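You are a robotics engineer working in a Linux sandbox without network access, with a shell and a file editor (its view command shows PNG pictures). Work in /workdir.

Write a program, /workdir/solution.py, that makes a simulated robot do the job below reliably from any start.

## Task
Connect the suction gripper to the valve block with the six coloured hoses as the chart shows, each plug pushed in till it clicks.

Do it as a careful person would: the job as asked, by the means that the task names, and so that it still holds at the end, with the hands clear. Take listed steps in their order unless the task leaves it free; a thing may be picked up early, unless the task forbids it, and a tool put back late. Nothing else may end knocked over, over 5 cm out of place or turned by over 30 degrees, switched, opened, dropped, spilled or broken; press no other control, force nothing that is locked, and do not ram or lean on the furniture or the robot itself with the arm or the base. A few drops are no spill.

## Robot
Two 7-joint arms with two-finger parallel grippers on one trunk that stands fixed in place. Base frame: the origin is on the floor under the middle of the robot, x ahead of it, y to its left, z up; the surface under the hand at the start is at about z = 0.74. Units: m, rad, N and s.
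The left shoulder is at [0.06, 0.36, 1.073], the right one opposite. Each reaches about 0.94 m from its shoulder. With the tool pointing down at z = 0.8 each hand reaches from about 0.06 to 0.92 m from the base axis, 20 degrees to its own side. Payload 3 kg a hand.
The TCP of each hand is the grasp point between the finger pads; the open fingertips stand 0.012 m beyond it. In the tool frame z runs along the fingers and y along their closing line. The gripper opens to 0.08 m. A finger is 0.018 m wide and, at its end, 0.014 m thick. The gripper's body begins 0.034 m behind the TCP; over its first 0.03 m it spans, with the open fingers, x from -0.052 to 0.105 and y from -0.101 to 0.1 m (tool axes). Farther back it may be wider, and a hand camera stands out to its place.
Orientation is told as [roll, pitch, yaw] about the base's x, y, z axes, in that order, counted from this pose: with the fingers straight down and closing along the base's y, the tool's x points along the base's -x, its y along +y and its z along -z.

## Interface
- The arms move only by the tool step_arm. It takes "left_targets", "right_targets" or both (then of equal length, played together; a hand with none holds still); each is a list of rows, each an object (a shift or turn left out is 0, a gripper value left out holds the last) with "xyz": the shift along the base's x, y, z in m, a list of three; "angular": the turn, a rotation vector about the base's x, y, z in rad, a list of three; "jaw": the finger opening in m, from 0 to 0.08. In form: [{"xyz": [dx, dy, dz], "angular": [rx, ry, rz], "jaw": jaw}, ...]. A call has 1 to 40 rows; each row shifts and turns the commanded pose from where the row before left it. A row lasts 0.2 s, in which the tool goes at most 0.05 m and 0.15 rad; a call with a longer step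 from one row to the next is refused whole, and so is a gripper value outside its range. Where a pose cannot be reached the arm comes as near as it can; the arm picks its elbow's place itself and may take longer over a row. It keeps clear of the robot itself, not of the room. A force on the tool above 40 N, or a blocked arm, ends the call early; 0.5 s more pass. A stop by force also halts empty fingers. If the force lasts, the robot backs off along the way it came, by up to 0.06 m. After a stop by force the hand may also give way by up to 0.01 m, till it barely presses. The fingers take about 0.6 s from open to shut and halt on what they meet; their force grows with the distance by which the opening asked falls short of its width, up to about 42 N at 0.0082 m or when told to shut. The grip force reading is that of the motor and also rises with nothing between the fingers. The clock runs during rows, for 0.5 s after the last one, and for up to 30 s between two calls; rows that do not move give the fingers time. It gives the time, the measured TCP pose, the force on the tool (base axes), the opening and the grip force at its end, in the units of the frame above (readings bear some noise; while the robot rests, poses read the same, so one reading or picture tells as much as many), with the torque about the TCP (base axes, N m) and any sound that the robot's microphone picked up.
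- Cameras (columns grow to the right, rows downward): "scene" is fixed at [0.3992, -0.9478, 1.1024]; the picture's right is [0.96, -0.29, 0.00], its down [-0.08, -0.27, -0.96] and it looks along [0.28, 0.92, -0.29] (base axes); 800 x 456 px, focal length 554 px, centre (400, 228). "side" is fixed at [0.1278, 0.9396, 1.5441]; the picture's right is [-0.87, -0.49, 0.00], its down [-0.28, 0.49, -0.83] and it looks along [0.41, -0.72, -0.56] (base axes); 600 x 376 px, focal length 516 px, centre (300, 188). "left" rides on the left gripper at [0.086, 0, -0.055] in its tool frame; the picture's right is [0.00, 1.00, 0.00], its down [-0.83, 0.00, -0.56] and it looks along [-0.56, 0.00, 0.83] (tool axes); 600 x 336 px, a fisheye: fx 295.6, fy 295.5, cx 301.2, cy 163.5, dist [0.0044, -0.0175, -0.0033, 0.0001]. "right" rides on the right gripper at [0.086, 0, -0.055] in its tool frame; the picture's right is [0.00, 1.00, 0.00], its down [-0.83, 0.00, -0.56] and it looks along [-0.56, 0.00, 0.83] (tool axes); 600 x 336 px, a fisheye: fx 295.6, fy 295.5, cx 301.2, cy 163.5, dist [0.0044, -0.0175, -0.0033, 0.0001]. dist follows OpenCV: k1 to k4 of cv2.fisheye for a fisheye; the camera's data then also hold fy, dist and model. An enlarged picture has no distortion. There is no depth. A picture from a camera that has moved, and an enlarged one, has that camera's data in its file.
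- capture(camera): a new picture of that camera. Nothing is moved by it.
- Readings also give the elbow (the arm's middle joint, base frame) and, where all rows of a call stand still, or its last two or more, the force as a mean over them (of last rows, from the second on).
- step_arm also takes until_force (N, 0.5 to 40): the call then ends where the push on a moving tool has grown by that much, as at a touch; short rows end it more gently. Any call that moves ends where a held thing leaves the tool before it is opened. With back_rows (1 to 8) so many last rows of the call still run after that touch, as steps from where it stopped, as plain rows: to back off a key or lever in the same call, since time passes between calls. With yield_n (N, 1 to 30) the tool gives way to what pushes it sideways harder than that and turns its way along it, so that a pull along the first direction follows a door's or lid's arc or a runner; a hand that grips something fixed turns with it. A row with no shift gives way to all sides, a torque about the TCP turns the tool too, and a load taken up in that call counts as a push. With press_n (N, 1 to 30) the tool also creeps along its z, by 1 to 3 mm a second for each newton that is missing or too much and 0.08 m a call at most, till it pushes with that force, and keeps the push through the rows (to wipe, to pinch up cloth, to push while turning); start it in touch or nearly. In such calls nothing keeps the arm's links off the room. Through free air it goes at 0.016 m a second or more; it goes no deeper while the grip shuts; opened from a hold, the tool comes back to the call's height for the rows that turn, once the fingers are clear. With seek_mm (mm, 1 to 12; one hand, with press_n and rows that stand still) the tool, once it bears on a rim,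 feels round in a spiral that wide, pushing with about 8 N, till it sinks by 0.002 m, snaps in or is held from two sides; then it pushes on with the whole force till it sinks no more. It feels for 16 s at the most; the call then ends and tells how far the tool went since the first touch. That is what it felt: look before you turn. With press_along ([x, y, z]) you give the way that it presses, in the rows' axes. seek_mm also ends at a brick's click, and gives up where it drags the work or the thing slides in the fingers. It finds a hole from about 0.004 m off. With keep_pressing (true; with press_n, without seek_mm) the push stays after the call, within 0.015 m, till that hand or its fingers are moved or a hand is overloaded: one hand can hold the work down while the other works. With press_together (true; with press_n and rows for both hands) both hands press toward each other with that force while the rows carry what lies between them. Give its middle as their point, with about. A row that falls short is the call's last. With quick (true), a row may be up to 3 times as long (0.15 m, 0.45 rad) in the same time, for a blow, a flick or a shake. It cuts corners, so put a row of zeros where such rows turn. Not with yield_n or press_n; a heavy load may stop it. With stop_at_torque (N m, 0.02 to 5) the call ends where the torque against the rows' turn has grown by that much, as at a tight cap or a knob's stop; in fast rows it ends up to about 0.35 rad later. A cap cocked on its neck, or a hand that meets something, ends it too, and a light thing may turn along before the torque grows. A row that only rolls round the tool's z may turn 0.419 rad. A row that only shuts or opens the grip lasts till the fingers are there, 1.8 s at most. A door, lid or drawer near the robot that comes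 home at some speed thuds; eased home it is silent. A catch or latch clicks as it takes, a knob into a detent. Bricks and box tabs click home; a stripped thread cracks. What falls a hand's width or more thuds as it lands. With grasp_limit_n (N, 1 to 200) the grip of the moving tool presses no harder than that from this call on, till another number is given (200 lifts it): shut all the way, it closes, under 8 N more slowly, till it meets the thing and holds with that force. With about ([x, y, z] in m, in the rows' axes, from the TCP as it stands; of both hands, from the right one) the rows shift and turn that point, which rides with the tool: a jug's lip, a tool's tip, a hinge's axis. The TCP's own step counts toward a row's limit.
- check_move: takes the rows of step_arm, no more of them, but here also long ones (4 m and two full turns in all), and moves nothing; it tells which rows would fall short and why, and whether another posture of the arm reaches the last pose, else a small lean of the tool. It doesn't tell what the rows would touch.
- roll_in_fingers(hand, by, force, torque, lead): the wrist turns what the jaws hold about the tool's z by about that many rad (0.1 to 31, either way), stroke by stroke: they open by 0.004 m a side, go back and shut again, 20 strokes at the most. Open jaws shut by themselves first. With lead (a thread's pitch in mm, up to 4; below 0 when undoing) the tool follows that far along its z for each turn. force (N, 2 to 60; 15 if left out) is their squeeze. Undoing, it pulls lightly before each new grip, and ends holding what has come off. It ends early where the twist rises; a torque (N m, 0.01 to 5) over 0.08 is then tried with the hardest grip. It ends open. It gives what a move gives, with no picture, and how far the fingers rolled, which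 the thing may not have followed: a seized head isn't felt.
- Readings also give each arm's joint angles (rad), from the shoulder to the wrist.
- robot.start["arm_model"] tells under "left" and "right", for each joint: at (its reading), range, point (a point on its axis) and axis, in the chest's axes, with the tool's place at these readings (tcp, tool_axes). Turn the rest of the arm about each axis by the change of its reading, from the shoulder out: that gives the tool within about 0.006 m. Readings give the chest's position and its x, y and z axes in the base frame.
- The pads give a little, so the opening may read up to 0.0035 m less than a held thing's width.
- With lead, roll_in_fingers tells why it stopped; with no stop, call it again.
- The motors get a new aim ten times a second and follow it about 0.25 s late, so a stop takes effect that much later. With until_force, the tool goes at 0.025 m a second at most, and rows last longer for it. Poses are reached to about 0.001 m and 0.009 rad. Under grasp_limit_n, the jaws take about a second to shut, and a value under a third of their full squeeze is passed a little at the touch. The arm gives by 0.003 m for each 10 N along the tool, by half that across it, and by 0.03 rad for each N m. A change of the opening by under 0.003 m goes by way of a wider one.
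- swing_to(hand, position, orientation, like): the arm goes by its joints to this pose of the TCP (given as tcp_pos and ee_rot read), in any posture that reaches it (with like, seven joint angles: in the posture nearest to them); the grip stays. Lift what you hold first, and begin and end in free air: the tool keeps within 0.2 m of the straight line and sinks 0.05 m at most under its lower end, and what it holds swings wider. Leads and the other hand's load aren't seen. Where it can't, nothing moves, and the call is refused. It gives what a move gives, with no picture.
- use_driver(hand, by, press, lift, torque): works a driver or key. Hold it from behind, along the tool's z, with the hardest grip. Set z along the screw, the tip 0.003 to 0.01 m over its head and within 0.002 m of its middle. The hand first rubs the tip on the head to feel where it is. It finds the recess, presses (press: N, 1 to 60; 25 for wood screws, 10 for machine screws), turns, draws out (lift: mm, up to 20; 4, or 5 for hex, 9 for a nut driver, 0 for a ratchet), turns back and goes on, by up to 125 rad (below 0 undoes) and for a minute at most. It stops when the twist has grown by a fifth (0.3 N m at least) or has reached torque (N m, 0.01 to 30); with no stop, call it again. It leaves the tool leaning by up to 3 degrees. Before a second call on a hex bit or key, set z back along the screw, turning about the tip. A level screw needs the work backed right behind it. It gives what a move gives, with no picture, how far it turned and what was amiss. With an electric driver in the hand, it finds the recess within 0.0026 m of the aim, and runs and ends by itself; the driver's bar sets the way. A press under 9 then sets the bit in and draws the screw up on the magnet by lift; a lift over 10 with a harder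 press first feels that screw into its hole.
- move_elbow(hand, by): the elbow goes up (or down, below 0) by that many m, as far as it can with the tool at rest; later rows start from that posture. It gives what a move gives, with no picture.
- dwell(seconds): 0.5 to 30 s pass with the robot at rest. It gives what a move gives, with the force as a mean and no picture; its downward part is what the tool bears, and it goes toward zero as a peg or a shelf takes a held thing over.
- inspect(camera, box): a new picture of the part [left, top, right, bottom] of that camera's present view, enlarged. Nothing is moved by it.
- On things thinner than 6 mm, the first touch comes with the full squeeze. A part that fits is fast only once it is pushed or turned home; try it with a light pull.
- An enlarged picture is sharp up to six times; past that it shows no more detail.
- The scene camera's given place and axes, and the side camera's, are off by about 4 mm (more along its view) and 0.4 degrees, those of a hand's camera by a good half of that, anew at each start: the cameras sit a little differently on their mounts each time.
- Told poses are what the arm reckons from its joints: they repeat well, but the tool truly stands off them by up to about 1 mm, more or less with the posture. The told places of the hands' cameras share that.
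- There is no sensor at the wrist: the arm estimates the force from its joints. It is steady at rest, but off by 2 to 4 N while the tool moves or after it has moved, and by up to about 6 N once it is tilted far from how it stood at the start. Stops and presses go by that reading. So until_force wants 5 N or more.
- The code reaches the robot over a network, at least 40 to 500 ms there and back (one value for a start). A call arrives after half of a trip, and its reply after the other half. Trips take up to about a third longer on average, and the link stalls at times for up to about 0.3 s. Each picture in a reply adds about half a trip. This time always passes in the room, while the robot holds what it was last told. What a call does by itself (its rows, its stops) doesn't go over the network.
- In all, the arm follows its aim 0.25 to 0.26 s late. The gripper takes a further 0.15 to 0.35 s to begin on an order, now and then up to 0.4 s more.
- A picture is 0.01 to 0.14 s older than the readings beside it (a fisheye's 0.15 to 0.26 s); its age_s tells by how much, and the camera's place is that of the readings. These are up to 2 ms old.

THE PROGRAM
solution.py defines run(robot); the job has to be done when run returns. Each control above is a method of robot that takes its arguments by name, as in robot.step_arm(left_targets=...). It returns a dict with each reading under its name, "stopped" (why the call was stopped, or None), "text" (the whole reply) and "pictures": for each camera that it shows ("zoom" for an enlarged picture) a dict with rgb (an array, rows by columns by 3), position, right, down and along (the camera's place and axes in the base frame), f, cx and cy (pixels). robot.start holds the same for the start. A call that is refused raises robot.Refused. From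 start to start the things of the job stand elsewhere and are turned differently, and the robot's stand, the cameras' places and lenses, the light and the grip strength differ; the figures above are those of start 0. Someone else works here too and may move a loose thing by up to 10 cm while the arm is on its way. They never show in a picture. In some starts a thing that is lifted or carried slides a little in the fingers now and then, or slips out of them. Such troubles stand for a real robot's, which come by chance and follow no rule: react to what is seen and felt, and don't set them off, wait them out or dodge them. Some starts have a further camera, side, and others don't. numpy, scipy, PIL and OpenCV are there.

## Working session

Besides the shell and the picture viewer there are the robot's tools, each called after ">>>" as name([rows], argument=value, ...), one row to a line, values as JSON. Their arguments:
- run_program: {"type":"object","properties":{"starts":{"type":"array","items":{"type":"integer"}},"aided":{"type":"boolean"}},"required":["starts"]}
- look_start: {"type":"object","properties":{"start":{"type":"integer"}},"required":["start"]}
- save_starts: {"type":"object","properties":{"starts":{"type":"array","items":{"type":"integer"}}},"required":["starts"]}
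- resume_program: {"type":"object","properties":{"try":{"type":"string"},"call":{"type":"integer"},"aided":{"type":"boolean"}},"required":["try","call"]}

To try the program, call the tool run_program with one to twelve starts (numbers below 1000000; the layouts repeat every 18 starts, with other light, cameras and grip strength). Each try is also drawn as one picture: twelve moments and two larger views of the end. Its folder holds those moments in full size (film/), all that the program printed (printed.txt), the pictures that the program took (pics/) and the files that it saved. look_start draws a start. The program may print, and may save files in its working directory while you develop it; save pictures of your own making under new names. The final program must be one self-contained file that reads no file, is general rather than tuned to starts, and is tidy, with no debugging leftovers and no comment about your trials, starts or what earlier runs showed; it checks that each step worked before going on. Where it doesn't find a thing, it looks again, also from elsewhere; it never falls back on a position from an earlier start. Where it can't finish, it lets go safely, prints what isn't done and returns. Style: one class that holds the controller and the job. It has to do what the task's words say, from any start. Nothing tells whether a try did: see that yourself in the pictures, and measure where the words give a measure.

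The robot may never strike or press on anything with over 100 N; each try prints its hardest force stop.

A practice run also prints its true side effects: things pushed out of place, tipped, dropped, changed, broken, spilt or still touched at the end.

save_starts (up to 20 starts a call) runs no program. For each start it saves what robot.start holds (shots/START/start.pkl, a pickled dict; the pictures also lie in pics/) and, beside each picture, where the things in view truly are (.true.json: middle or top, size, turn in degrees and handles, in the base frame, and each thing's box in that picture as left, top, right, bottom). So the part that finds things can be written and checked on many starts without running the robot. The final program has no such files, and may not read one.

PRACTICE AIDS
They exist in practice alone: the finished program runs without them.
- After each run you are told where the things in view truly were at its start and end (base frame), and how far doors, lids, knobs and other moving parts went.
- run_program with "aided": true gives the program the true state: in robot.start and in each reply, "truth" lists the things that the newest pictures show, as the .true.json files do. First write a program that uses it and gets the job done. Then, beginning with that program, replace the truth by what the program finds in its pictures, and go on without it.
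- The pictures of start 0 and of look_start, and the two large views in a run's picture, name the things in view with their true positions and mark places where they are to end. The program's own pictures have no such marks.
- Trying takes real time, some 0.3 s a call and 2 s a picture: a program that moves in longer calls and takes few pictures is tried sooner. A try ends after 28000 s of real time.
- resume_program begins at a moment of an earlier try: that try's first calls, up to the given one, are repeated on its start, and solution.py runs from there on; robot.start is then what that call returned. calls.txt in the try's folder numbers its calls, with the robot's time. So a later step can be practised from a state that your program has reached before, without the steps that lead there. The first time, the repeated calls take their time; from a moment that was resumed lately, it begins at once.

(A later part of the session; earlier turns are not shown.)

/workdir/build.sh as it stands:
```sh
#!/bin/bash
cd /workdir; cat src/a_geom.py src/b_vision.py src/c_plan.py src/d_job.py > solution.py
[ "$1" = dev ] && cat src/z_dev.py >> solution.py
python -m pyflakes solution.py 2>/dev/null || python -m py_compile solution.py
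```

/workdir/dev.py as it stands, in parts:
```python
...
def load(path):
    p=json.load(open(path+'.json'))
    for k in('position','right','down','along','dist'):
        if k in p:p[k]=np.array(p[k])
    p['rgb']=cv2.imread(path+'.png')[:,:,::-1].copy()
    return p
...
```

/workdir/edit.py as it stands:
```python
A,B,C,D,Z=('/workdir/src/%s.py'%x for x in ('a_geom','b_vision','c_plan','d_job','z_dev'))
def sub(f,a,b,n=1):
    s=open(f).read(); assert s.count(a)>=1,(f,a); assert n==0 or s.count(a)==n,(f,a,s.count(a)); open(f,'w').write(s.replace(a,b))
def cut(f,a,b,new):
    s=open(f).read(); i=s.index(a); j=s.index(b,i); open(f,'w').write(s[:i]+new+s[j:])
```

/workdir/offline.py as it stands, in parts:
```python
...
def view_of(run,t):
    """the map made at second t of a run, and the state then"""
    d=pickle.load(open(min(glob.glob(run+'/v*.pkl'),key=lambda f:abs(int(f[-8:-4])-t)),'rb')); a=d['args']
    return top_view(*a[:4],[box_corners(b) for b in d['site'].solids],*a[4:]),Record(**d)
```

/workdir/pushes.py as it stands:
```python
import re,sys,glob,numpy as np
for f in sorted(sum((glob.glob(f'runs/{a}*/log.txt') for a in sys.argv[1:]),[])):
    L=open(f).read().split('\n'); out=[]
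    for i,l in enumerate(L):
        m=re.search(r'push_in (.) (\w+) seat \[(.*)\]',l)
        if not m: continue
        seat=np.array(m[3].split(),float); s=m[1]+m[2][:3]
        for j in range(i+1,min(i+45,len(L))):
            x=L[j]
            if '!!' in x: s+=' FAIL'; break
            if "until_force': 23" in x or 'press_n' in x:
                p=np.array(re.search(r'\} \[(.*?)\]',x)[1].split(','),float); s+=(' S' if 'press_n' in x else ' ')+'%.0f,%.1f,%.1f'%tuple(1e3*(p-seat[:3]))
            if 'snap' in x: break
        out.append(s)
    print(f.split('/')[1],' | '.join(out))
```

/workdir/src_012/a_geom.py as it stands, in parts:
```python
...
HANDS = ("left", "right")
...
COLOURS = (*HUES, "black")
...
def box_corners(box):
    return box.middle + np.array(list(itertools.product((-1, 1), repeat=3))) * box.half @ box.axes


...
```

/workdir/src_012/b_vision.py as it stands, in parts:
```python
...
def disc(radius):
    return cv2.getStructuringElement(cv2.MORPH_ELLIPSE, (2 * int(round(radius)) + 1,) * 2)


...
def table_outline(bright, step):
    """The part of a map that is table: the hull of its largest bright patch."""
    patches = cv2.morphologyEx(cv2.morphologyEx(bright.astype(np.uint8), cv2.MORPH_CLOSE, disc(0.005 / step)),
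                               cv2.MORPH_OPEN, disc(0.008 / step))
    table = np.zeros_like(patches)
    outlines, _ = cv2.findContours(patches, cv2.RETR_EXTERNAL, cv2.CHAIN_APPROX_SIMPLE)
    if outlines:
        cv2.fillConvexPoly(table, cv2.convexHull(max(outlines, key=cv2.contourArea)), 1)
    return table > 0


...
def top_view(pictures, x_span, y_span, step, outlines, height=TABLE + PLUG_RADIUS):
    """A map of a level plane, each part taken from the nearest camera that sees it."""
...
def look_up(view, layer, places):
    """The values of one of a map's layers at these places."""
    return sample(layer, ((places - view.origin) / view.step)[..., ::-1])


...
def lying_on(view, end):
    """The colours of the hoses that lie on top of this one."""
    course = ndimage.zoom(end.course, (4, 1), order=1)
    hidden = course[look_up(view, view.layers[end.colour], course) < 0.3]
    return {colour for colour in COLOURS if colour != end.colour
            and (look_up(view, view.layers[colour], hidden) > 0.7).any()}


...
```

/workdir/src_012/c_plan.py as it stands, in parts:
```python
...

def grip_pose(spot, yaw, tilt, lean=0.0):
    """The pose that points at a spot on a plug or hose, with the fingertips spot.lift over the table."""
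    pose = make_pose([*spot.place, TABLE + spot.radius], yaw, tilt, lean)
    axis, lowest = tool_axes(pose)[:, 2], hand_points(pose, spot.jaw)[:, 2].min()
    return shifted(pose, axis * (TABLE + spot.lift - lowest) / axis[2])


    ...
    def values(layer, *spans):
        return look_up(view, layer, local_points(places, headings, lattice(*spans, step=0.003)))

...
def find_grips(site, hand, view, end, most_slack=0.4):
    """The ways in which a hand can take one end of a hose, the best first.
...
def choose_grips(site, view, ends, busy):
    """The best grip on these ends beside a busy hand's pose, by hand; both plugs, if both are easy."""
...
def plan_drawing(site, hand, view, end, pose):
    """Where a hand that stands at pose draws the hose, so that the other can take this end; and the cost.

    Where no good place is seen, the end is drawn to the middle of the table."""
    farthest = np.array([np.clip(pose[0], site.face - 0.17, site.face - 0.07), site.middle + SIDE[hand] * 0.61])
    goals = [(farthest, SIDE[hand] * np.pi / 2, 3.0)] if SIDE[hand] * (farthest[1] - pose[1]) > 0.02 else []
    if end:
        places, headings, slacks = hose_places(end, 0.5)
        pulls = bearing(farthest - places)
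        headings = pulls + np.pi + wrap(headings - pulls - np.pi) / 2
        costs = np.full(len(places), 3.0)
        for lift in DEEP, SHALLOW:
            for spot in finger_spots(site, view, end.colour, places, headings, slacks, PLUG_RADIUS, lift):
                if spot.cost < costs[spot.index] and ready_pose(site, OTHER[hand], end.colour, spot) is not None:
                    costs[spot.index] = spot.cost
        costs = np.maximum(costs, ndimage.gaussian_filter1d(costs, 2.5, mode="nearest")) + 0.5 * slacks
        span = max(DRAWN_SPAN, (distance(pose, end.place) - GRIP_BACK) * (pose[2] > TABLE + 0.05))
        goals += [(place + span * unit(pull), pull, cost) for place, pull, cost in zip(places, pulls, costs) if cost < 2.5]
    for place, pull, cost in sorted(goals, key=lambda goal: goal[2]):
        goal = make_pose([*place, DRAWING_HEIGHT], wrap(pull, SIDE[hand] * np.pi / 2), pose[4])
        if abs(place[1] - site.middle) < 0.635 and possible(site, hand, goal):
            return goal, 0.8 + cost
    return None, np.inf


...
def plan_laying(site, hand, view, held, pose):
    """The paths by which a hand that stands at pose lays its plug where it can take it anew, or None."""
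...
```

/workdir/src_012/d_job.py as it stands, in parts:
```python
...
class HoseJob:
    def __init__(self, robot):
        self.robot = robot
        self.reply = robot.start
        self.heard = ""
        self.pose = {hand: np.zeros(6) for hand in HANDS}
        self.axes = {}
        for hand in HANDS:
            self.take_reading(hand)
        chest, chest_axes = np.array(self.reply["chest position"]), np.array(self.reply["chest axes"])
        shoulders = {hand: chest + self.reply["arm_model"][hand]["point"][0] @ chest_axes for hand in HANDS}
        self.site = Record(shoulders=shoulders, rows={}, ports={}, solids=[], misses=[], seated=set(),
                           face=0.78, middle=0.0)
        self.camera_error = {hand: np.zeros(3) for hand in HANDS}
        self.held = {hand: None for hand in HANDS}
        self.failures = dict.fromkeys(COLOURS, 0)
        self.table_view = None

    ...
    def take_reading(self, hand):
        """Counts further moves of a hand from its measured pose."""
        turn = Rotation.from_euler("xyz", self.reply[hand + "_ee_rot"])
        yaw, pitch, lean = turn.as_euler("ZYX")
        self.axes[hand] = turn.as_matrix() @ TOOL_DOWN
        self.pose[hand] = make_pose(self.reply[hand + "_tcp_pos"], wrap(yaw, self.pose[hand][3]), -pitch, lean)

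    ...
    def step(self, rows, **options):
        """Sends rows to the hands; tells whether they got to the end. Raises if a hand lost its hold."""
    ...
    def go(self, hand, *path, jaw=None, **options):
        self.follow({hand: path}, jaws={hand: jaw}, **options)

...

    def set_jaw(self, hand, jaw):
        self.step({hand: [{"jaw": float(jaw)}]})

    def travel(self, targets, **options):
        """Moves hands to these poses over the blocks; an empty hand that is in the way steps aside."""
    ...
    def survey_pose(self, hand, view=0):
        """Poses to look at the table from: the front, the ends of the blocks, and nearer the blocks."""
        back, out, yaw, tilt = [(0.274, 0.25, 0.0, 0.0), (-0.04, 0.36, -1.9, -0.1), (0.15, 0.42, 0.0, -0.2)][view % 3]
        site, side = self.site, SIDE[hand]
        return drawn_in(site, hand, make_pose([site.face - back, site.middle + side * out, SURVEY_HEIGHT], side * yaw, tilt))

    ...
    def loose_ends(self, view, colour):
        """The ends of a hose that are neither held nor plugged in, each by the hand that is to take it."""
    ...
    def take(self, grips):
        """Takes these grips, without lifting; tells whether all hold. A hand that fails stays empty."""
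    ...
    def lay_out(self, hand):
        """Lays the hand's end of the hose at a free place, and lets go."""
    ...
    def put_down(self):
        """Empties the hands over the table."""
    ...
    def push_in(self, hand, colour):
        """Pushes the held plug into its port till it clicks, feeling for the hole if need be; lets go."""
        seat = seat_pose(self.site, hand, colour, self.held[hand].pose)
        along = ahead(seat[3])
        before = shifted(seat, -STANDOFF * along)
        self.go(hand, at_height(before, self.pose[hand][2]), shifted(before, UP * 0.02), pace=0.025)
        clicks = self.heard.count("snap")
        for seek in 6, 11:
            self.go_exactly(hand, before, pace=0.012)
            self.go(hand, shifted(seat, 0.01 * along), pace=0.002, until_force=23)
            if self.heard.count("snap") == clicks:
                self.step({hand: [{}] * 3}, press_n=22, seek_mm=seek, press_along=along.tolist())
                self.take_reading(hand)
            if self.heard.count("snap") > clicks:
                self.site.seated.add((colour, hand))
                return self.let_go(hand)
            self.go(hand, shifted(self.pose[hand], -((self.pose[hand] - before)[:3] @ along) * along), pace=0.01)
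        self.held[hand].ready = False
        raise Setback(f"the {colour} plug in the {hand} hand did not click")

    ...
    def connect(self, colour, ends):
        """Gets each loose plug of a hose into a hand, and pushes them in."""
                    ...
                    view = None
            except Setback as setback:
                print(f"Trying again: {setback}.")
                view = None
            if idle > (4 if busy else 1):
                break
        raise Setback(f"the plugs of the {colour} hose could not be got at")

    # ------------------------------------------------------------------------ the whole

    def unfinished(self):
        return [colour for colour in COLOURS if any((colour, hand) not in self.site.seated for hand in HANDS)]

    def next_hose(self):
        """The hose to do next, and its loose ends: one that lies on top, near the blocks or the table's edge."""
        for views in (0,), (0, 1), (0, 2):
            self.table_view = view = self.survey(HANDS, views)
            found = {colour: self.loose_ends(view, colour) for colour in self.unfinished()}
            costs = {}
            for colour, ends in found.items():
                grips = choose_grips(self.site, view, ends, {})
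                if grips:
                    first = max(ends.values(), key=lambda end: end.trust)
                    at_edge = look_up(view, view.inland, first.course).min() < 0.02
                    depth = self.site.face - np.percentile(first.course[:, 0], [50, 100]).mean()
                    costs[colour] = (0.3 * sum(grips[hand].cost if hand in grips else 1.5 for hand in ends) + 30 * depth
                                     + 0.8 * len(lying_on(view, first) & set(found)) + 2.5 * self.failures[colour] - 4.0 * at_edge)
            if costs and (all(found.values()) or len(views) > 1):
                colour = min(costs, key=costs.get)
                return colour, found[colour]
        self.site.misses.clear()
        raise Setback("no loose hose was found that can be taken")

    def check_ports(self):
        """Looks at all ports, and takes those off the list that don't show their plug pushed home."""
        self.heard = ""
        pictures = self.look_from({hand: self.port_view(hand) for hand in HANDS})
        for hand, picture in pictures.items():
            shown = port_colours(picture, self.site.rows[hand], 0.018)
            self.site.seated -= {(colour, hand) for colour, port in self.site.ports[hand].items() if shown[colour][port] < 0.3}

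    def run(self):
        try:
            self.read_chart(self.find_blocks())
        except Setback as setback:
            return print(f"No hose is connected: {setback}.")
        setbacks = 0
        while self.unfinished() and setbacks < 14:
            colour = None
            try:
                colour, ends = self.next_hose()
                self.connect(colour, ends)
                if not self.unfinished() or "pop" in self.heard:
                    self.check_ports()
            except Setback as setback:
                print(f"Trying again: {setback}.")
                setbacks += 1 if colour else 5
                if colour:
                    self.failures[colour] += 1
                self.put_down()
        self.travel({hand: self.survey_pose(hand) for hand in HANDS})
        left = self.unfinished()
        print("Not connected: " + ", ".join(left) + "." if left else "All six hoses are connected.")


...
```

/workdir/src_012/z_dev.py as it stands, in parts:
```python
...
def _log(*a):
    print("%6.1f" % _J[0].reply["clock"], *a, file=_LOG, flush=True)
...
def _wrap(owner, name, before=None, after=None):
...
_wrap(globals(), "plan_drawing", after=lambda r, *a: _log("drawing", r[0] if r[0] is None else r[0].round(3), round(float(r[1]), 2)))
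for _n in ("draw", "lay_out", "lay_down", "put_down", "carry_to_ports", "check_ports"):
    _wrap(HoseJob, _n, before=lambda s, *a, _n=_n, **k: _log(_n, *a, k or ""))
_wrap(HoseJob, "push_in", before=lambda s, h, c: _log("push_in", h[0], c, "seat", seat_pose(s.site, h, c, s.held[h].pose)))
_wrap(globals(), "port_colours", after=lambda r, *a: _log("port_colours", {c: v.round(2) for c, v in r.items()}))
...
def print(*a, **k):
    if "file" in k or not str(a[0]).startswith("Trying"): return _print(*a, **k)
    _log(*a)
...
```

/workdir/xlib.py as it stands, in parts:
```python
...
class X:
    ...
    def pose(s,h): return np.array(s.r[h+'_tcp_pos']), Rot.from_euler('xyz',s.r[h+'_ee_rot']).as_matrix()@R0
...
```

```bash
cd /workdir && python - <<'E'
exec(open('/workdir/offline.py').read()); exec(open('/workdir/src/d_job.py').read())
d=pickle.load(open('runs/012_start4/v0019.pkl','rb')); a=d['args']
v=top_view(a[0],(0.42,0.70),(-0.5,-0.1),0.0005,[box_corners(b) for b in d['site'].solids])
im=(np.clip(v.image*200,0,255)).astype(np.uint8)[::-1,::-1,::-1]
cv2.imwrite('v/edge4.jpg',im)
view,st=view_of('runs/012_start4',19)
job=HoseJob.__new__(HoseJob); job.site,job.pose,job.held=st.site,st.pose,st.held
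for c in COLOURS:
    ends=job.loose_ends(view,c)
    for h,e in ends.items():
        print(c,h,e.place,look_up(view,view.inland,e.course[:30:3]).round(3),lying_on(view,e))
ends=job.loose_ends(view,'orange')
for g in find_grips(st.site,'right',view,ends['right'])[:8]: print(g.pose,g.slack,g.cost)
E
```

```text
red left [0.593 0.332] [0.108 0.108 0.109 0.11  0.112 0.109 0.106 0.105 0.104 0.102] set()
red right [ 0.521 -0.281] [0.087 0.09  0.09  0.091 0.094 0.094 0.094 0.098 0.102 0.106] set()
orange left [0.64  0.213] [0.167 0.168 0.171 0.173 0.174 0.175 0.177 0.178 0.179 0.178] {'green'}
orange right [ 0.477 -0.35 ] [0.06  0.071 0.082 0.091 0.101 0.112 0.125 0.135 0.144 0.152] {'green'}
yellow left [0.735 0.328] [0.251 0.251 0.249 0.248 0.246 0.245 0.245 0.247 0.249 0.25 ] {'black'}
yellow right [ 0.704 -0.288] [0.263 0.26  0.258 0.255 0.253 0.254 0.257 0.259 0.259 0.26 ] {'black'}
green left [0.591 0.16 ] [0.123 0.127 0.131 0.134 0.136 0.137 0.14  0.144 0.144 0.139] set()
green right [ 0.655 -0.449] [0.218 0.209 0.201 0.193 0.186 0.178 0.17  0.165 0.162 0.157] set()
blue left [0.74  0.157] [0.272 0.273 0.274 0.274 0.274 0.275 0.276 0.279 0.284 0.287] {'black'}
blue right [ 0.781 -0.457] [0.257 0.274 0.292 0.309 0.323 0.319 0.314 0.309 0.304 0.304] {'black'}
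black left [0.655 0.36 ] [0.173 0.176 0.18  0.182 0.183 0.184 0.19  0.197 0.201 0.201] set()
black right [ 0.739 -0.247] [0.297 0.297 0.298 0.3   0.299 0.295 0.289 0.285 0.28  0.273] set()
[ 0.483 -0.344  0.756  0.748  0.     0.   ] 0.009 1.981000011920929
[ 0.466 -0.359  0.756  0.748  0.     0.   ] -0.014 2.026000011920929
[ 0.478 -0.348  0.759 -2.394 -0.5    0.   ] 0.009 2.231000011920929
[ 0.461 -0.364  0.759 -2.394 -0.5    0.   ] -0.014 2.276000011920929
[ 0.553 -0.267  0.752  0.709  0.     0.   ] 0.11349999999999999 2.6215000000000006
[ 0.557 -0.262  0.752  0.729  0.     0.   ] 0.1195 2.6755
[ 0.561 -0.258  0.752  0.755  0.     0.   ] 0.1255 2.7295
[ 0.565 -0.254  0.752  0.796  0.     0.   ] 0.1315 2.7835
```

View /workdir/v/edge4.jpg

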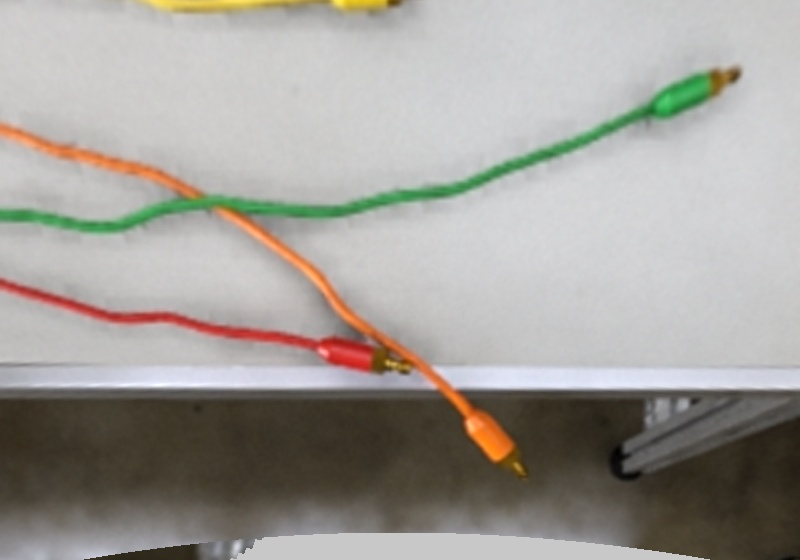

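```bash
cd /workdir && python - <<'E'
import cv2,numpy as np,glob
ims=[cv2.resize(cv2.imread(sorted(glob.glob(f'runs/012_start{s}/m001*'))[0]),None,fx=.6,fy=.6,interpolation=cv2.INTER_AREA) for s in (4,1,3,7,9,10,16,17)]
h=min(i.shape[0] for i in ims); w=min(i.shape[1] for i in ims)
ims=[i[:h,:w] for i in ims]
cv2.imwrite('v/first_maps.jpg',np.vstack([np.hstack(ims[k:k+2]) for k in range(0,8,2)]))
E
```

```text
(no output)
```

View /workdir/v/first_maps.jpg

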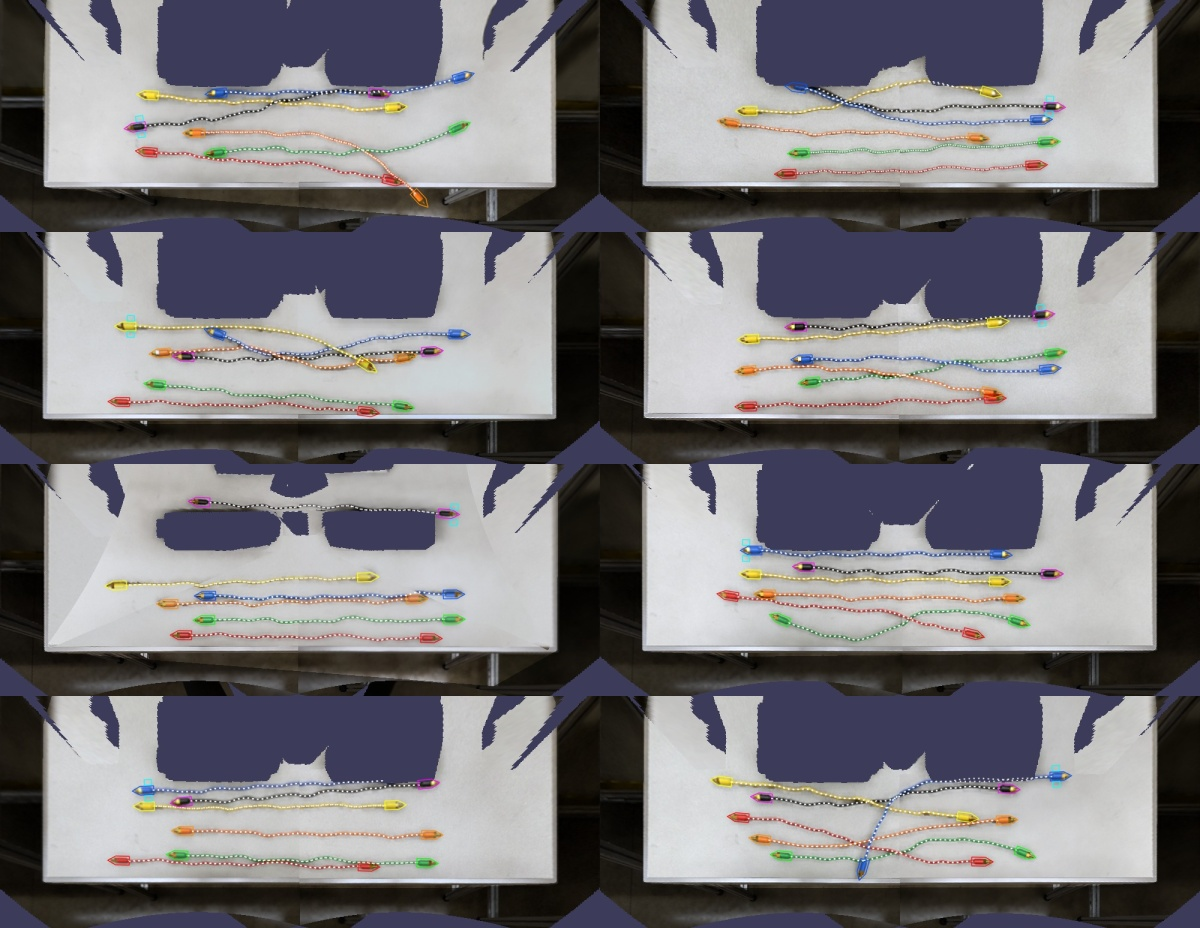

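```bash
cd /workdir; W=220 ./hl 012 1 330 760; python pushes.py 012 2>&1 | tail -12
```

```text
331 take r: yellow SHALLOW [.655 -.584 .757 -1.7 .1] c=.30 > rR c=.00 1.1 m019
347 drawing [.653 -.761 .835 -1.571 .26] 3.8
347 take l: yellow hose [.703 -.123 .754 1.55 -.2] d=.155 jaw=.017 c=3.10 > lh d=.144 c=2.99 m020
361 laying l: ([.573, .219, .773, 1.014, -.2 ,]), r: ([.594, -.218, .82 , -1.571, .26 ,])
379 drawing [.612 -.28 .835 -1.589 .26] .82
379 take l: yellow READY [.64 .34 .755 .96 .26] c=.00 > lR c=.00 1.23 m022 | IN l | IN r
[the right tool went since the first touch: [.0066, .0013, .0028], stopped in row 3 (right hand): it sank and bears again, or is held from two sides; the commanded pose is now the measured one]
[the right tool went since the first touch: [.0072, .0012, .0026], stopped in row 3 (right hand): it sank and bears again, or is held from two sides; the commanded pose is now the measured one] | IN push_in
438 Trying again: the yellow plug in the right hand did not click.
438 laying r: ([.694, -.182, .775, -1.571, .26 ,])
457 take r: yellow hose [.713 -.162 .752 1.295 0.] d=.066 jaw=.017 c=2.19 > rh d=.054 c=2.08 m024
472 MISSED r None
476 take r: yellow hose [.717 -.169 .752 1.333 0.] d=.072 jaw=.017 c=2.24 > rh d=.072 c=2.24 m026
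495 MISSED r .0
499 take r: yellow hose [.714 -.183 .754 1.338 -.2] d=.089 jaw=.017 c=2.51 > rh d=.089 c=2.51 m028
518 MISSED r .0
522 take r: yellow hose [.683 -.239 .754 .73 .2] d=.149 jaw=.017 c=3.05 > rh d=.132 c=2.88 m030
536 laying r: ([.602, -.151, .776, -.12 , .2 ,])
553 SWING right [2.066, .464, -2.206, 2.454, .44, 1.021, -.429] [.035, -.278, -.124, 2.475, -.044, .937, -.056] None
559 take r: yellow SHALLOW [.695 -.209 .757 -1.285 .1] c=.30 > rS c=.30 1.3 m032 | IN r
[the right tool went since the first touch: [.0061, .0015, .0041], stopped in row 3 (right hand): it sank and bears again, or is held from two sides; the commanded pose is now the measured one]
[the right tool went since the first touch: [.0065, .0017, .0028], stopped in row 3 (right hand): it sank and bears again, or is held from two sides; the commanded pose is now the measured one] | IN push_in
603 Trying again: the yellow plug in the right hand did not click.
603 laying r: ([.694, -.182, .777, -1.571, .1 ,])
622 take r: yellow hose [.682 -.205 .754 .838 .2] d=.132 jaw=.017 c=2.88
629 close r None None m034
633 take r: yellow hose [.67 -.218 .752 .719 0.] d=.149 jaw=.014 c=2.95
640 close r None None m036
644 take r: yellow hose [.705 -.164 .752 1.38 0.] d=.083 jaw=.017 c=3.85
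652 close r None None m038
657 take r: yellow hose [.671 -.218 .752 .729 0.] d=.149 jaw=.015 c=4.45
664 close r None None m040
664 Trying again: the plugs of the yellow hose could not be got at.
664 put_down
668 NEXT yellow call 277 m041
668 take r: yellow plug [.746 -.142 .758 -.059 .2] c=2.08 > rS c=.30 .98 m042 | IN r
[the right tool went since the first touch: [.0053, .0008, .0016], stopped in row 3 (right hand): it sank and bears again, or is held from two sides; the commanded pose is now the measured one]
716 NEXT orange call 298 m043
716 take l: orange READY [.664 .264 .755 1.399 .26] c=.00 > lR c=.00 1.49 m044
734 drawing [.657 .29 .835 1.525 .26] 2.62
734 take r: orange SHALLOW [.63 -.336 .757 -1.671 .1] c=1.80 > rS c=1.80 1.57 m045 | IN r
012_start1 lbla 4,0.2,0.2 | rbla 0,1.6,0.2 | lblu 2,0.1,0.5 | rblu 4,1.7,0.6 | lyel 3,0.0,0.7 | ryel -9,0.7,0.3 S-3,2.2,2.9 -9,0.7,-0.1 S-2,2.1,2.6 FAIL | ryel -10,0.1,-0.5 S-4,1.7,3.1 -10,0.0,-0.1 S-3,1.7,2.5 FAIL | ryel -18,0.5,0.6 S-13,1.3,2.2 -6,1.8,-4.5 | rora 2,1.7,0.5 | lora 3,-0.3,-0.1 | lgre 4,0.0,0.5 | rgre 4,1.5,0.4 | lred 3,0.1,0.5 | rred 4,1.5,0.8
012_start10 rblu 4,0.6,0.8 | lblu 2,-0.1,0.5 | lbla 2,-0.1,0.3 | rbla 1,0.5,0.9 | lyel -1,-0.2,1.0 | ryel 4,0.2,1.0 | lred 3,-0.1,0.6 | rred 4,0.8,1.5 | rora 4,0.6,1.1 | lora 3,-0.1,0.9 | lgre 2,0.0,0.5 | rgre 4,0.6,0.8
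012_start16 rblu 5,0.2,1.0 | lblu 3,-0.4,0.8 | rbla 5,0.0,-1.4 | lbla 1,-0.9,0.6 | lyel 3,-0.2,0.5 | ryel 3,0.1,0.5 | lora 3,-0.7,0.6 | rora 4,0.0,0.9 | lgre 2,-0.8,0.5 | rgre 5,0.1,0.9 | lred 1,-0.6,0.1 | rred 4,-0.1,0.4
012_start17 lblu 1,1.8,0.0 | rblu 2,1.4,0.9 | ryel 2,1.6,0.5 | lyel 2,1.6,0.5 | lbla 2,1.8,-0.1 | rbla 2,1.3,0.3 | rora 3,1.3,0.2 | lora 2,1.9,-0.2 | lred 2,1.9,-0.1 | rred 4,1.5,0.8 | lgre 2,1.9,0.6 | rgre 2,1.6,0.7
012_start3 lyel 3,-1.0,0.3 | ryel 0,-0.7,0.5 | lblu 4,-0.7,0.4 | rblu 2,-0.9,-0.1 | lora 1,-0.7,-0.1 | rora 3,-0.8,-0.2 | lbla 3,-0.5,0.8 | rbla 2,-1.1,0.5 | rgre 3,-1.0,0.5 | lgre 3,-0.5,0.1 | rred 3,-1.0,0.6 | lred 3,-0.8,0.6
012_start4 rbla 0,-1.2,-0.2 | lbla 2,-0.3,0.5 | lora 5,-0.2,0.9 | rora 3,-1.1,0.7 | lblu 4,-0.4,0.8 | rblu 3,-1.4,1.0 | lyel 2,-0.1,0.8 | ryel 1,-1.5,0.9
012_start7 lbla -4,0.6,0.1 S-4,1.8,0.4 1,0.8,-2.9 | rbla 3,0.5,0.8 | lyel 2,1.0,0.4 | ryel 3,0.6,0.6 | lblu 1,0.9,0.2 | rblu 5,0.3,0.5 | lgre 3,1.0,0.5 | rgre 4,0.7,0.6 | rora 3,0.5,0.6 | lora 3,0.8,0.1 | lred 2,0.6,0.5 | rred 5,0.3,0.1
012_start9 lbla -0,0.4,0.3 | rbla 1,0.1,1.0 | lyel 3,0.8,0.5 | ryel 2,0.3,0.6 | rora 2,0.4,1.3 | lora 2,0.7,0.7 | lblu 4,0.6,0.2 | rblu 3,0.3,0.9 | lgre 3,0.6,0.6 | rgre 2,0.4,0.6 | lred 3,0.9,0.4 | rred 3,0.6,0.5
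```

```bash
cd /workdir && python - <<'E'
import cv2,numpy as np,glob
fs=[glob.glob(f'runs/012_start1/m{k:03d}*')[0] for k in (19,32,42)]
print(fs)
ims=[cv2.resize(cv2.imread(f),(450,450),interpolation=cv2.INTER_CUBIC) for f in fs]
cv2.imwrite('v/y1.jpg',np.hstack(ims))
E
```

```text
['runs/012_start1/m019_close.jpg', 'runs/012_start1/m032_close.jpg', 'runs/012_start1/m042_close.jpg']
```

View /workdir/v/y1.jpg

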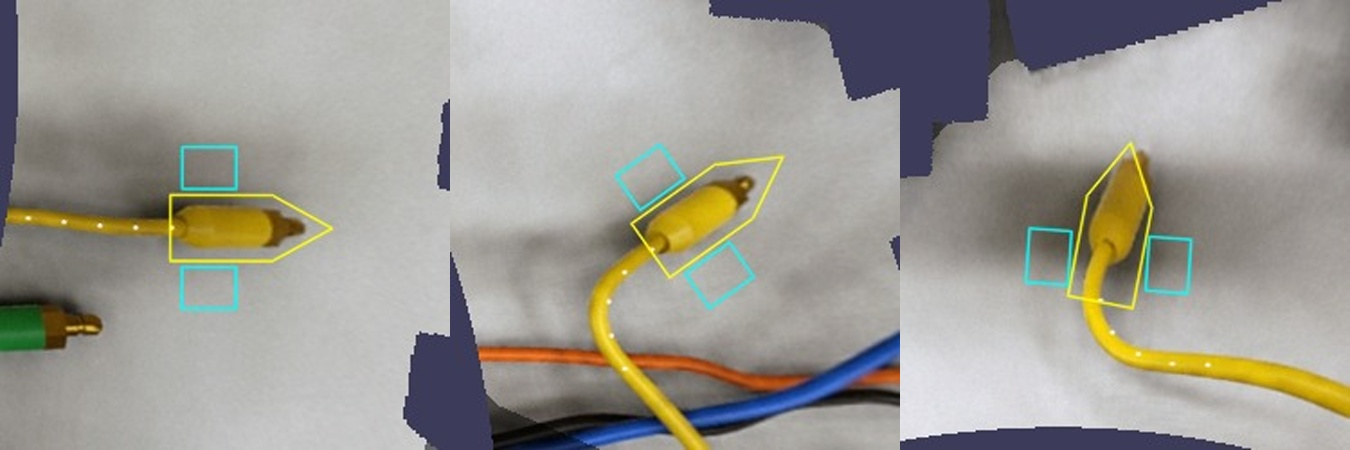

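```bash
cd /workdir && W=220 ./hl 012 1 190 332; awk '$1>=408 && $1<=439 || /^ {10,}\[/ && p {print; p=1; next} {p=0}' runs/012_start1/log.txt | cut -c1-230 | sed 's/ J \[.*//' | head -40; grep -n "" runs/012_start1/calls.txt | sed -n '160,182p' | cut -c1-140
```

```text
197 take r: blue READY [.651 -.604 .755 -1.571 .26] c=.00 > rR c=.00 1.5 m012
212 drawing [.653 -.761 .835 -1.571 .26] 3.8
212 take l: blue hose [.69 -.126 .754 1.375 -.2] d=.138 jaw=.015 c=2.94 > lh d=.138 c=2.94 m013
226 laying l: ([.576, .224, .773, 1.134, -.2 ,]), r: ([.594, -.218, .82 , -1.571, .26 ,])
245 drawing [.609 -.279 .835 -1.581 .26] .82
245 take l: blue READY [.626 .344 .755 1.19 .26] c=.00 > lR c=.00 1.46 m015 | IN l | IN r
294 NEXT yellow call 125 m016
294 take r: yellow plug [.764 -.51 .759 -1.42 -.5] c=2.23 > rp d=-.014 c=1.83 1.37 m017
312 laying r: ([.654, -.605, .775, -1.571, -.2 ,])
331 take r: yellow SHALLOW [.655 -.584 .757 -1.7 .1] c=.30
 408.3     #171 l n=1  [0.755, 0.0743, 0.7839] [0.002, -0.253, -0.002] err [0. 0. 0.] F [-1.5, -0.4, 2.0] w 0.0245
 410.0     #172 l n=5  [0.7554, 0.0741, 0.8897] [0.002, -0.253, 0.0] err [ 0.4 -0.2 -0.3] F [0.4, -1.7, 1.7] w 0.0245
 413.9     #173 l n=16  [0.4997, 0.2989, 1.0346] [0.002, -0.002, -0.003] err [-0.   0.  -0.4] F [0.0, -2.0, 0.5] w 0.0245
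 413.9 push_in r yellow seat [ 0.7518 -0.4146  0.783   0.003   0.26    0.    ]
 415.4     #174 r n=4  [0.7318, -0.4153, 0.8025] [0.0, -0.262, -0.004] err [ 1.  -0.7 -0.5] F [-1.0, 0.4, 0.0] w 0.0122
 416.7     #175 r n=3  [0.7317, -0.4156, 0.7833] [-0.002, -0.262, -0.004] err [ 0.9 -1.   0.3] F [-0.1, 0.1, 1.0] w 0.0122
 417.8     #176 r n=2  [0.7313, -0.4145, 0.7833] [-0.002, -0.262, 0.005] err [0.5 0.1 0.3] F [0.0, -1.4, 0.4] w 0.0122
 420.8     #177 r n=17 {'until_force': 23} [0.7426, -0.4139, 0.7833] [0.002, -0.255, 0.005] err [-19.2   0.6   0.3] F [-5.6, 2.4, 2.0] w 0.0122
            ['stopped in row 12 (right hand): the force on the tool changed by as much as was asked; the commanded pose now ']
 426.1     #178 r n=3 {'press_n': 22, 'seek_mm': 6} [0.7493, -0.4124, 0.7859] [-0.001, -0.237, -0.005] err [6.7 1.5 2.6] F [-5.2, -0.4, 0.3] w 0.0122
            ['the right tool went since the first touch: [0.0066, 0.0013, 0.0028]', 'stopped in row 3 (right hand): it sank and bears again, or is held from two sides; the commanded pose is now the measured one']
 427.5     #179 r n=3  [0.7307, -0.4128, 0.7854] [-0.001, -0.236, -0.005] err [-0.1 -0.3 -0.5] F [-0.1, -0.2, -0.4] w 0.0122
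 428.5     #180 r n=2  [0.7307, -0.415, 0.7832] [0.0, -0.254, 0.002] err [-0.1 -0.4  0.2] F [-0.1, 1.1, -0.6] w 0.0122
 431.6     #181 r n=17 {'until_force': 23} [0.7426, -0.4139, 0.7829] [0.0, -0.253, 0.005] err [-19.2   0.6  -0.1] F [-5.8, 1.0, 2.8] w 0.0122
            ['stopped in row 12 (right hand): the force on the tool changed by as much as was asked; the commanded pose now ']
 436.7     #182 r n=3 {'press_n': 22, 'seek_mm': 11} [0.75, -0.4125, 0.7856] [0.002, -0.225, -0.007] err [7.4 1.4 2.7] F [-4.3, 0.0, 0.0] w 0.0122
            ['the right tool went since the first touch: [0.0072, 0.0012, 0.0026]', 'stopped in row 3 (right hand): it sank and bears again, or is held from two sides; the commanded pose is now the measured one']
 438.0     #183 r n=3  [0.7311, -0.4124, 0.7847] [0.002, -0.222, -0.007] err [ 0.3  0.2 -0.9] F [0.2, 0.4, -1.4] w 0.0122
 438.0   !! push_in the yellow plug in the right hand did not click
 438.0 Trying again: the yellow plug in the right hand did not click.
 438.0 lay_out right 
 438.0 laying {'r': array([ 0.694, -0.182,  0.775, -1.571,  0.26 ,  0.   ])}
160:160 385.6 s step_arm
161:161 385.8 s capture
162:162 387.1 s step_arm
163:163 388.4 s step_arm
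164:164 391.5 s step_arm
165:165 392.8 s step_arm
166:166 398.9 s step_arm
167:167 400.4 s step_arm
168:168 401.7 s step_arm
169:169 402.8 s step_arm
170:170 407.0 s step_arm
171:171 408.3 s step_arm
172:172 410.0 s step_arm
173:173 413.9 s step_arm
174:174 415.4 s step_arm
175:175 416.7 s step_arm
176:176 417.8 s step_arm
177:177 420.8 s step_arm
178:178 426.1 s step_arm
179:179 427.5 s step_arm
180:180 428.5 s step_arm
181:181 431.6 s step_arm
182:182 436.7 s step_arm
```

```bash
cd /workdir && cat > solution.py <<'E'
import numpy as np
def run(robot):
    def rep(t,r): print(t, r["right_tcp_pos"], r["right_ee_rot"], r["right_force"], [l[:150] for l in r["text"].split("\n") if l.startswith(("heard","stopped","the right"))])
    s=robot.start; rep("start",s)
    sc=robot.capture(camera="scene")["pictures"]["scene"]
    def zoom():
        p=np.array([0.77,-0.413,0.775])-sc["position"]; z=p@sc["along"]
        u=int(sc["cx"]+sc["f"]*(p@sc["right"])/z); v=int(sc["cy"]+sc["f"]*(p@sc["down"])/z)
        robot.inspect(camera="scene",box=[u-60,v-45,u+60,v+45])
    zoom()
    r=robot.step_arm(right_targets=[{}]*3+[{"xyz":[0,0,-0.001]}]*9+[{}]*2,press_n=20,press_along=[1,0,0]); rep("down",r)
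    zoom()
E
```

```text
(no output)
```

>>> resume_program(try="012_start1", call=178)

```text
start 1: the program ran to its end; ended at 431 s after 4 calls; force stops 0; side effects: yellow hose b is still touched; picture: runs/013_start1/film.png
truly, at the start (base frame, m): blue hose middle [0.691, -0.191, 0.744]; blue hose plug middle [0.759, 0.11, 0.747], turned 163.0 degrees; blue hose plug middle [0.676, -0.5, 0.747], turned -179.0 degrees; red hose middle [0.551, -0.178, 0.743]; red hose plug middle [0.539, 0.134, 0.747], turned -178.0 degrees; red hose plug middle [0.563, -0.489, 0.747], turned -178.0 degrees; yellow hose middle [0.738, -0.075, 0.743]; yellow hose plug middle [0.695, 0.23, 0.747], turned -179.0 degrees; yellow hose plug middle [0.744, -0.377, 0.747], turned 165.0 degrees; green hose middle [0.606, -0.21, 0.743]; green hose plug middle [0.591, 0.102, 0.747], turned -177.0 degrees; green hose plug middle [0.621, -0.521, 0.747], turned -177.0 degrees; black hose middle [0.715, -0.224, 0.744]; black hose plug middle [0.763, 0.078, 0.747], turned 158.0 degrees; black hose plug middle [0.709, -0.534, 0.747], turned 178.0 degrees; orange hose middle [0.645, -0.035, 0.743]
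truly, at the end (base frame, m): blue hose middle [0.663, -0.093, 0.76]; blue hose plug middle [0.764, 0.149, 0.776], turned 92.0 degrees; blue hose plug middle [0.763, -0.336, 0.776], turned -92.0 degrees; red hose middle [0.55, -0.178, 0.743]; red hose plug middle [0.539, 0.134, 0.747], turned -179.0 degrees; red hose plug middle [0.563, -0.489, 0.747], turned -178.0 degrees; yellow hose middle [0.666, -0.169, 0.756]; yellow hose plug middle [0.764, 0.073, 0.776], turned 90.0 degrees; yellow hose plug middle [0.763, -0.412, 0.775], turned -90.0 degrees; green hose middle [0.611, -0.21, 0.743]; green hose plug middle [0.638, 0.099, 0.747], turned 166.0 degrees; green hose plug middle [0.621, -0.521, 0.747], turned -177.0 degrees; black hose middle [0.659, -0.218, 0.756]; black hose plug middle [0.764, -0.002, 0.776], turned 91.0 degrees; black hose plug middle [0.763, -0.45, 0.776], turned -91.0 degrees; orange hose middle [0.65, -0.035, 0.743]
start [0.7489, -0.4125, 0.7861] [-0.002, -0.237, -0.005] [-5.2, -0.4, 0.3] ['the right tool went since the first touch: [0.0066, 0.0013, 0.0028]', 'stopped in row 3 (right hand): it sank and bears again, or is held from two sides; the commanded pose is now the measured one']
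down [0.7551, -0.4125, 0.7808] [-0.002, -0.236, -0.005] [-18.8, -0.9, 10.6] ['heard: snap']
```

```bash
cd /workdir && python - <<'E'
exec(open('edit.py').read())
sub(B,'''    """The part of a map that is table: the hull of its largest bright patch."""
    patches = cv2.morphologyEx(cv2.morphologyEx(bright.astype(np.uint8), cv2.MORPH_CLOSE, disc(0.005 / step)),
                               cv2.MORPH_OPEN, disc(0.008 / step))
''','''    """The part of a map that is table: the hull of its largest bright patch, without the thin legs."""
    patches = cv2.morphologyEx(cv2.morphologyEx(bright.astype(np.uint8), cv2.MORPH_CLOSE, disc(0.005 / step)),
                               cv2.MORPH_OPEN, np.ones((27, 27), np.uint8))
''')
sub(C,'''def grip_pose(spot''','''def overhangs(view, end):
    """Whether this end of a hose has left the table, or nearly."""
    return look_up(view, view.inland, end.place[None])[0] < 0.008


def grip_pose(spot''')
sub(C,'''    Where no good place is seen, the end is drawn to the middle of the table."""
''','''    Where no good place is seen, the end is drawn to the middle of the table; but not one that overhangs,
    which would slide along the edge and sweep other hoses off."""
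    if end and overhangs(view, end):
        return None, np.inf
''')
sub(D,'''        """Pushes the held plug into its port till it clicks, feeling for the hole if need be; lets go."""
''','''        """Pushes the held plug into its port till it clicks, and lets go."""
''')
sub(D,'''            if self.heard.count("snap") == clicks:
                self.step({hand: [{}] * 3}, press_n=22, seek_mm=seek, press_along=along.tolist())
                self.take_reading(hand)
''','''            if self.heard.count("snap") == clicks:
                self.press(hand, along, [{}] * 3, seek_mm=seek)
            if self.heard.count("snap") == clicks:
                # A plug that is pitched in the fingers finds its hole off height, and jams till it is levelled.
                self.press(hand, along, [{"xyz": [0, 0, 0.001 if self.pose[hand][2] < seat[2] else -0.001]}] * 8 + [{}] * 2)
''')
sub(D,'''    def set_jaw(self''','''    def press(self, hand, along, rows, **options):
        self.step({hand: rows}, press_n=22, press_along=along.tolist(), **options)
        self.take_reading(hand)

    def set_jaw(self''')
sub(D,'''    # ------------------------------------------------------------------------ the whole
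''','''    def bring_in(self, ends):
        """Lays an end that hangs over the edge on the table; tells whether there was one to take."""
        hanging = [(hand, end) for hand, end in ends.items() if overhangs(self.table_view, end)]
        grips = choose_grips(self.site, self.table_view, dict(hanging[:1]), {})
        if grips and self.take(grips):
            self.lay_out(*grips)
        return bool(grips)

    # ------------------------------------------------------------------------ the whole
''')
sub(D,'''                    at_edge = look_up(view, view.inland, first.course).min() < 0.02
''','''                    urgency = (4 * (look_up(view, view.inland, first.course).min() < 0.02)
                               + 6 * any(overhangs(view, end) for end in ends.values()))
''')
sub(D,'''2.5 * self.failures[colour] - 4.0 * at_edge)''','''2.5 * self.attempts[colour] - urgency)''')
sub(D,'self.failures = dict','self.attempts = dict')
cut(D,'        setbacks = 0\n','        self.travel({hand: self.survey_pose(hand) for hand in HANDS})\n        left','''        patience = 22
        while self.unfinished() and patience > 0:
            colour = None
            try:
                colour, ends = self.next_hose()
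                self.attempts[colour] += 1
                if self.attempts[colour] > 3 or not self.bring_in(ends):
                    self.connect(colour, ends)
                if not self.unfinished() or "pop" in self.heard:
                    self.check_ports()
            except Setback as setback:
                print(f"Trying again: {setback}.")
                self.put_down()
            patience -= 1 if colour else 5
''')
sub(Z,'"carry_to_ports", "check_ports"):','"carry_to_ports", "check_ports"):')
sub(Z,'_wrap(HoseJob, "push_in"','_wrap(HoseJob, "bring_in", after=lambda r, *a: r and _log("BROUGHT IN"))\n_wrap(HoseJob, "push_in"')
E
./build.sh dev && python -m pyflakes solution.py 2>&1 | head; python - <<'E'
exec(open('/workdir/offline.py').read()); exec(open('/workdir/src/d_job.py').read())
ims=[]
for s in (4,9,17,3):
    f=sorted(glob.glob(f'runs/012_start{s}/v*.pkl'))[0]
    view,st=view_of(f'runs/012_start{s}',int(f[-8:-4]))
    job=HoseJob.__new__(HoseJob); job.site,job.pose,job.held=st.site,st.pose,st.held
    print(s,{c:[round(float(look_up(view,view.inland,e.place[None])[0]),3) for e in job.loose_ends(view,c).values()] for c in COLOURS})
    if s==4:
        e=job.loose_ends(view,'orange'); g=choose_grips(st.site,view,{'right':e['right']},{})['right']; print(g.pose,g.slack,g.cost)
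        g.width=.003; p=plan_laying(st.site,'right',view,{'left':None,'right':g},g.pose); print(np.array(p['right']))
E
```

```text
python3.13: No module named pyflakes
4 {'red': [0.09, 0.019], 'orange': [0.138, 0.0], 'yellow': [0.233, 0.202], 'green': [0.088, 0.152], 'blue': [0.237, 0.234], 'black': [0.152, 0.236]}
[ 0.511 -0.316  0.752  0.854  0.     0.   ] 0.0475 2.0275
[[ 0.633 -0.5    0.838  1.571  0.     0.   ]
 [ 0.633 -0.5    0.809  1.571  0.     0.   ]
 [ 0.633 -0.49   0.799  1.571  0.     0.   ]
 [ 0.633 -0.484  0.786  1.571  0.     0.   ]
 [ 0.633 -0.482  0.772  1.571  0.     0.   ]]
9 {'red': [0.042, 0.036], 'orange': [0.12, 0.134], 'yellow': [0.167, 0.188], 'green': [0.08, 0.083], 'blue': [0.141, 0.142], 'black': []}
17 {'red': [0.165, 0.055], 'orange': [0.11, 0.158], 'yellow': [0.197, 0.166], 'green': [0.07, 0.074], 'blue': [0.036, 0.244], 'black': [0.215, 0.236]}
3 {'red': [0.044, 0.019], 'orange': [0.166, 0.155], 'yellow': [0.21, 0.135], 'green': [0.087, 0.033], 'blue': [0.216, 0.213], 'black': [0.157, 0.17]}
```

```bash
cd /workdir && ./build.sh dev && python -c "import ast;ast.parse(open('solution.py').read())" && grep -n "overhangs\|def press\|patience\|attempts" solution.py | cut -c1-150
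```

```text
675:def overhangs(view, end):
784:    Where no good place is seen, the end is drawn to the middle of the table; but not one that overhangs,
786:    if end and overhangs(view, end):
913:        self.attempts = dict.fromkeys(COLOURS, 0)
981:    def press(self, hand, along, rows, **options):
1321:        hanging = [(hand, end) for hand, end in ends.items() if overhangs(self.table_view, end)]
1343:                               + 6 * any(overhangs(view, end) for end in ends.values()))
1346:                                     + 0.8 * len(lying_on(view, first) & set(found)) + 2.5 * self.attempts[colour] - urgency)
1366:        patience = 22
1367:        while self.unfinished() and patience > 0:
1371:                self.attempts[colour] += 1
1372:                if self.attempts[colour] > 3 or not self.bring_in(ends):
1379:            patience -= 1 if colour else 5
```

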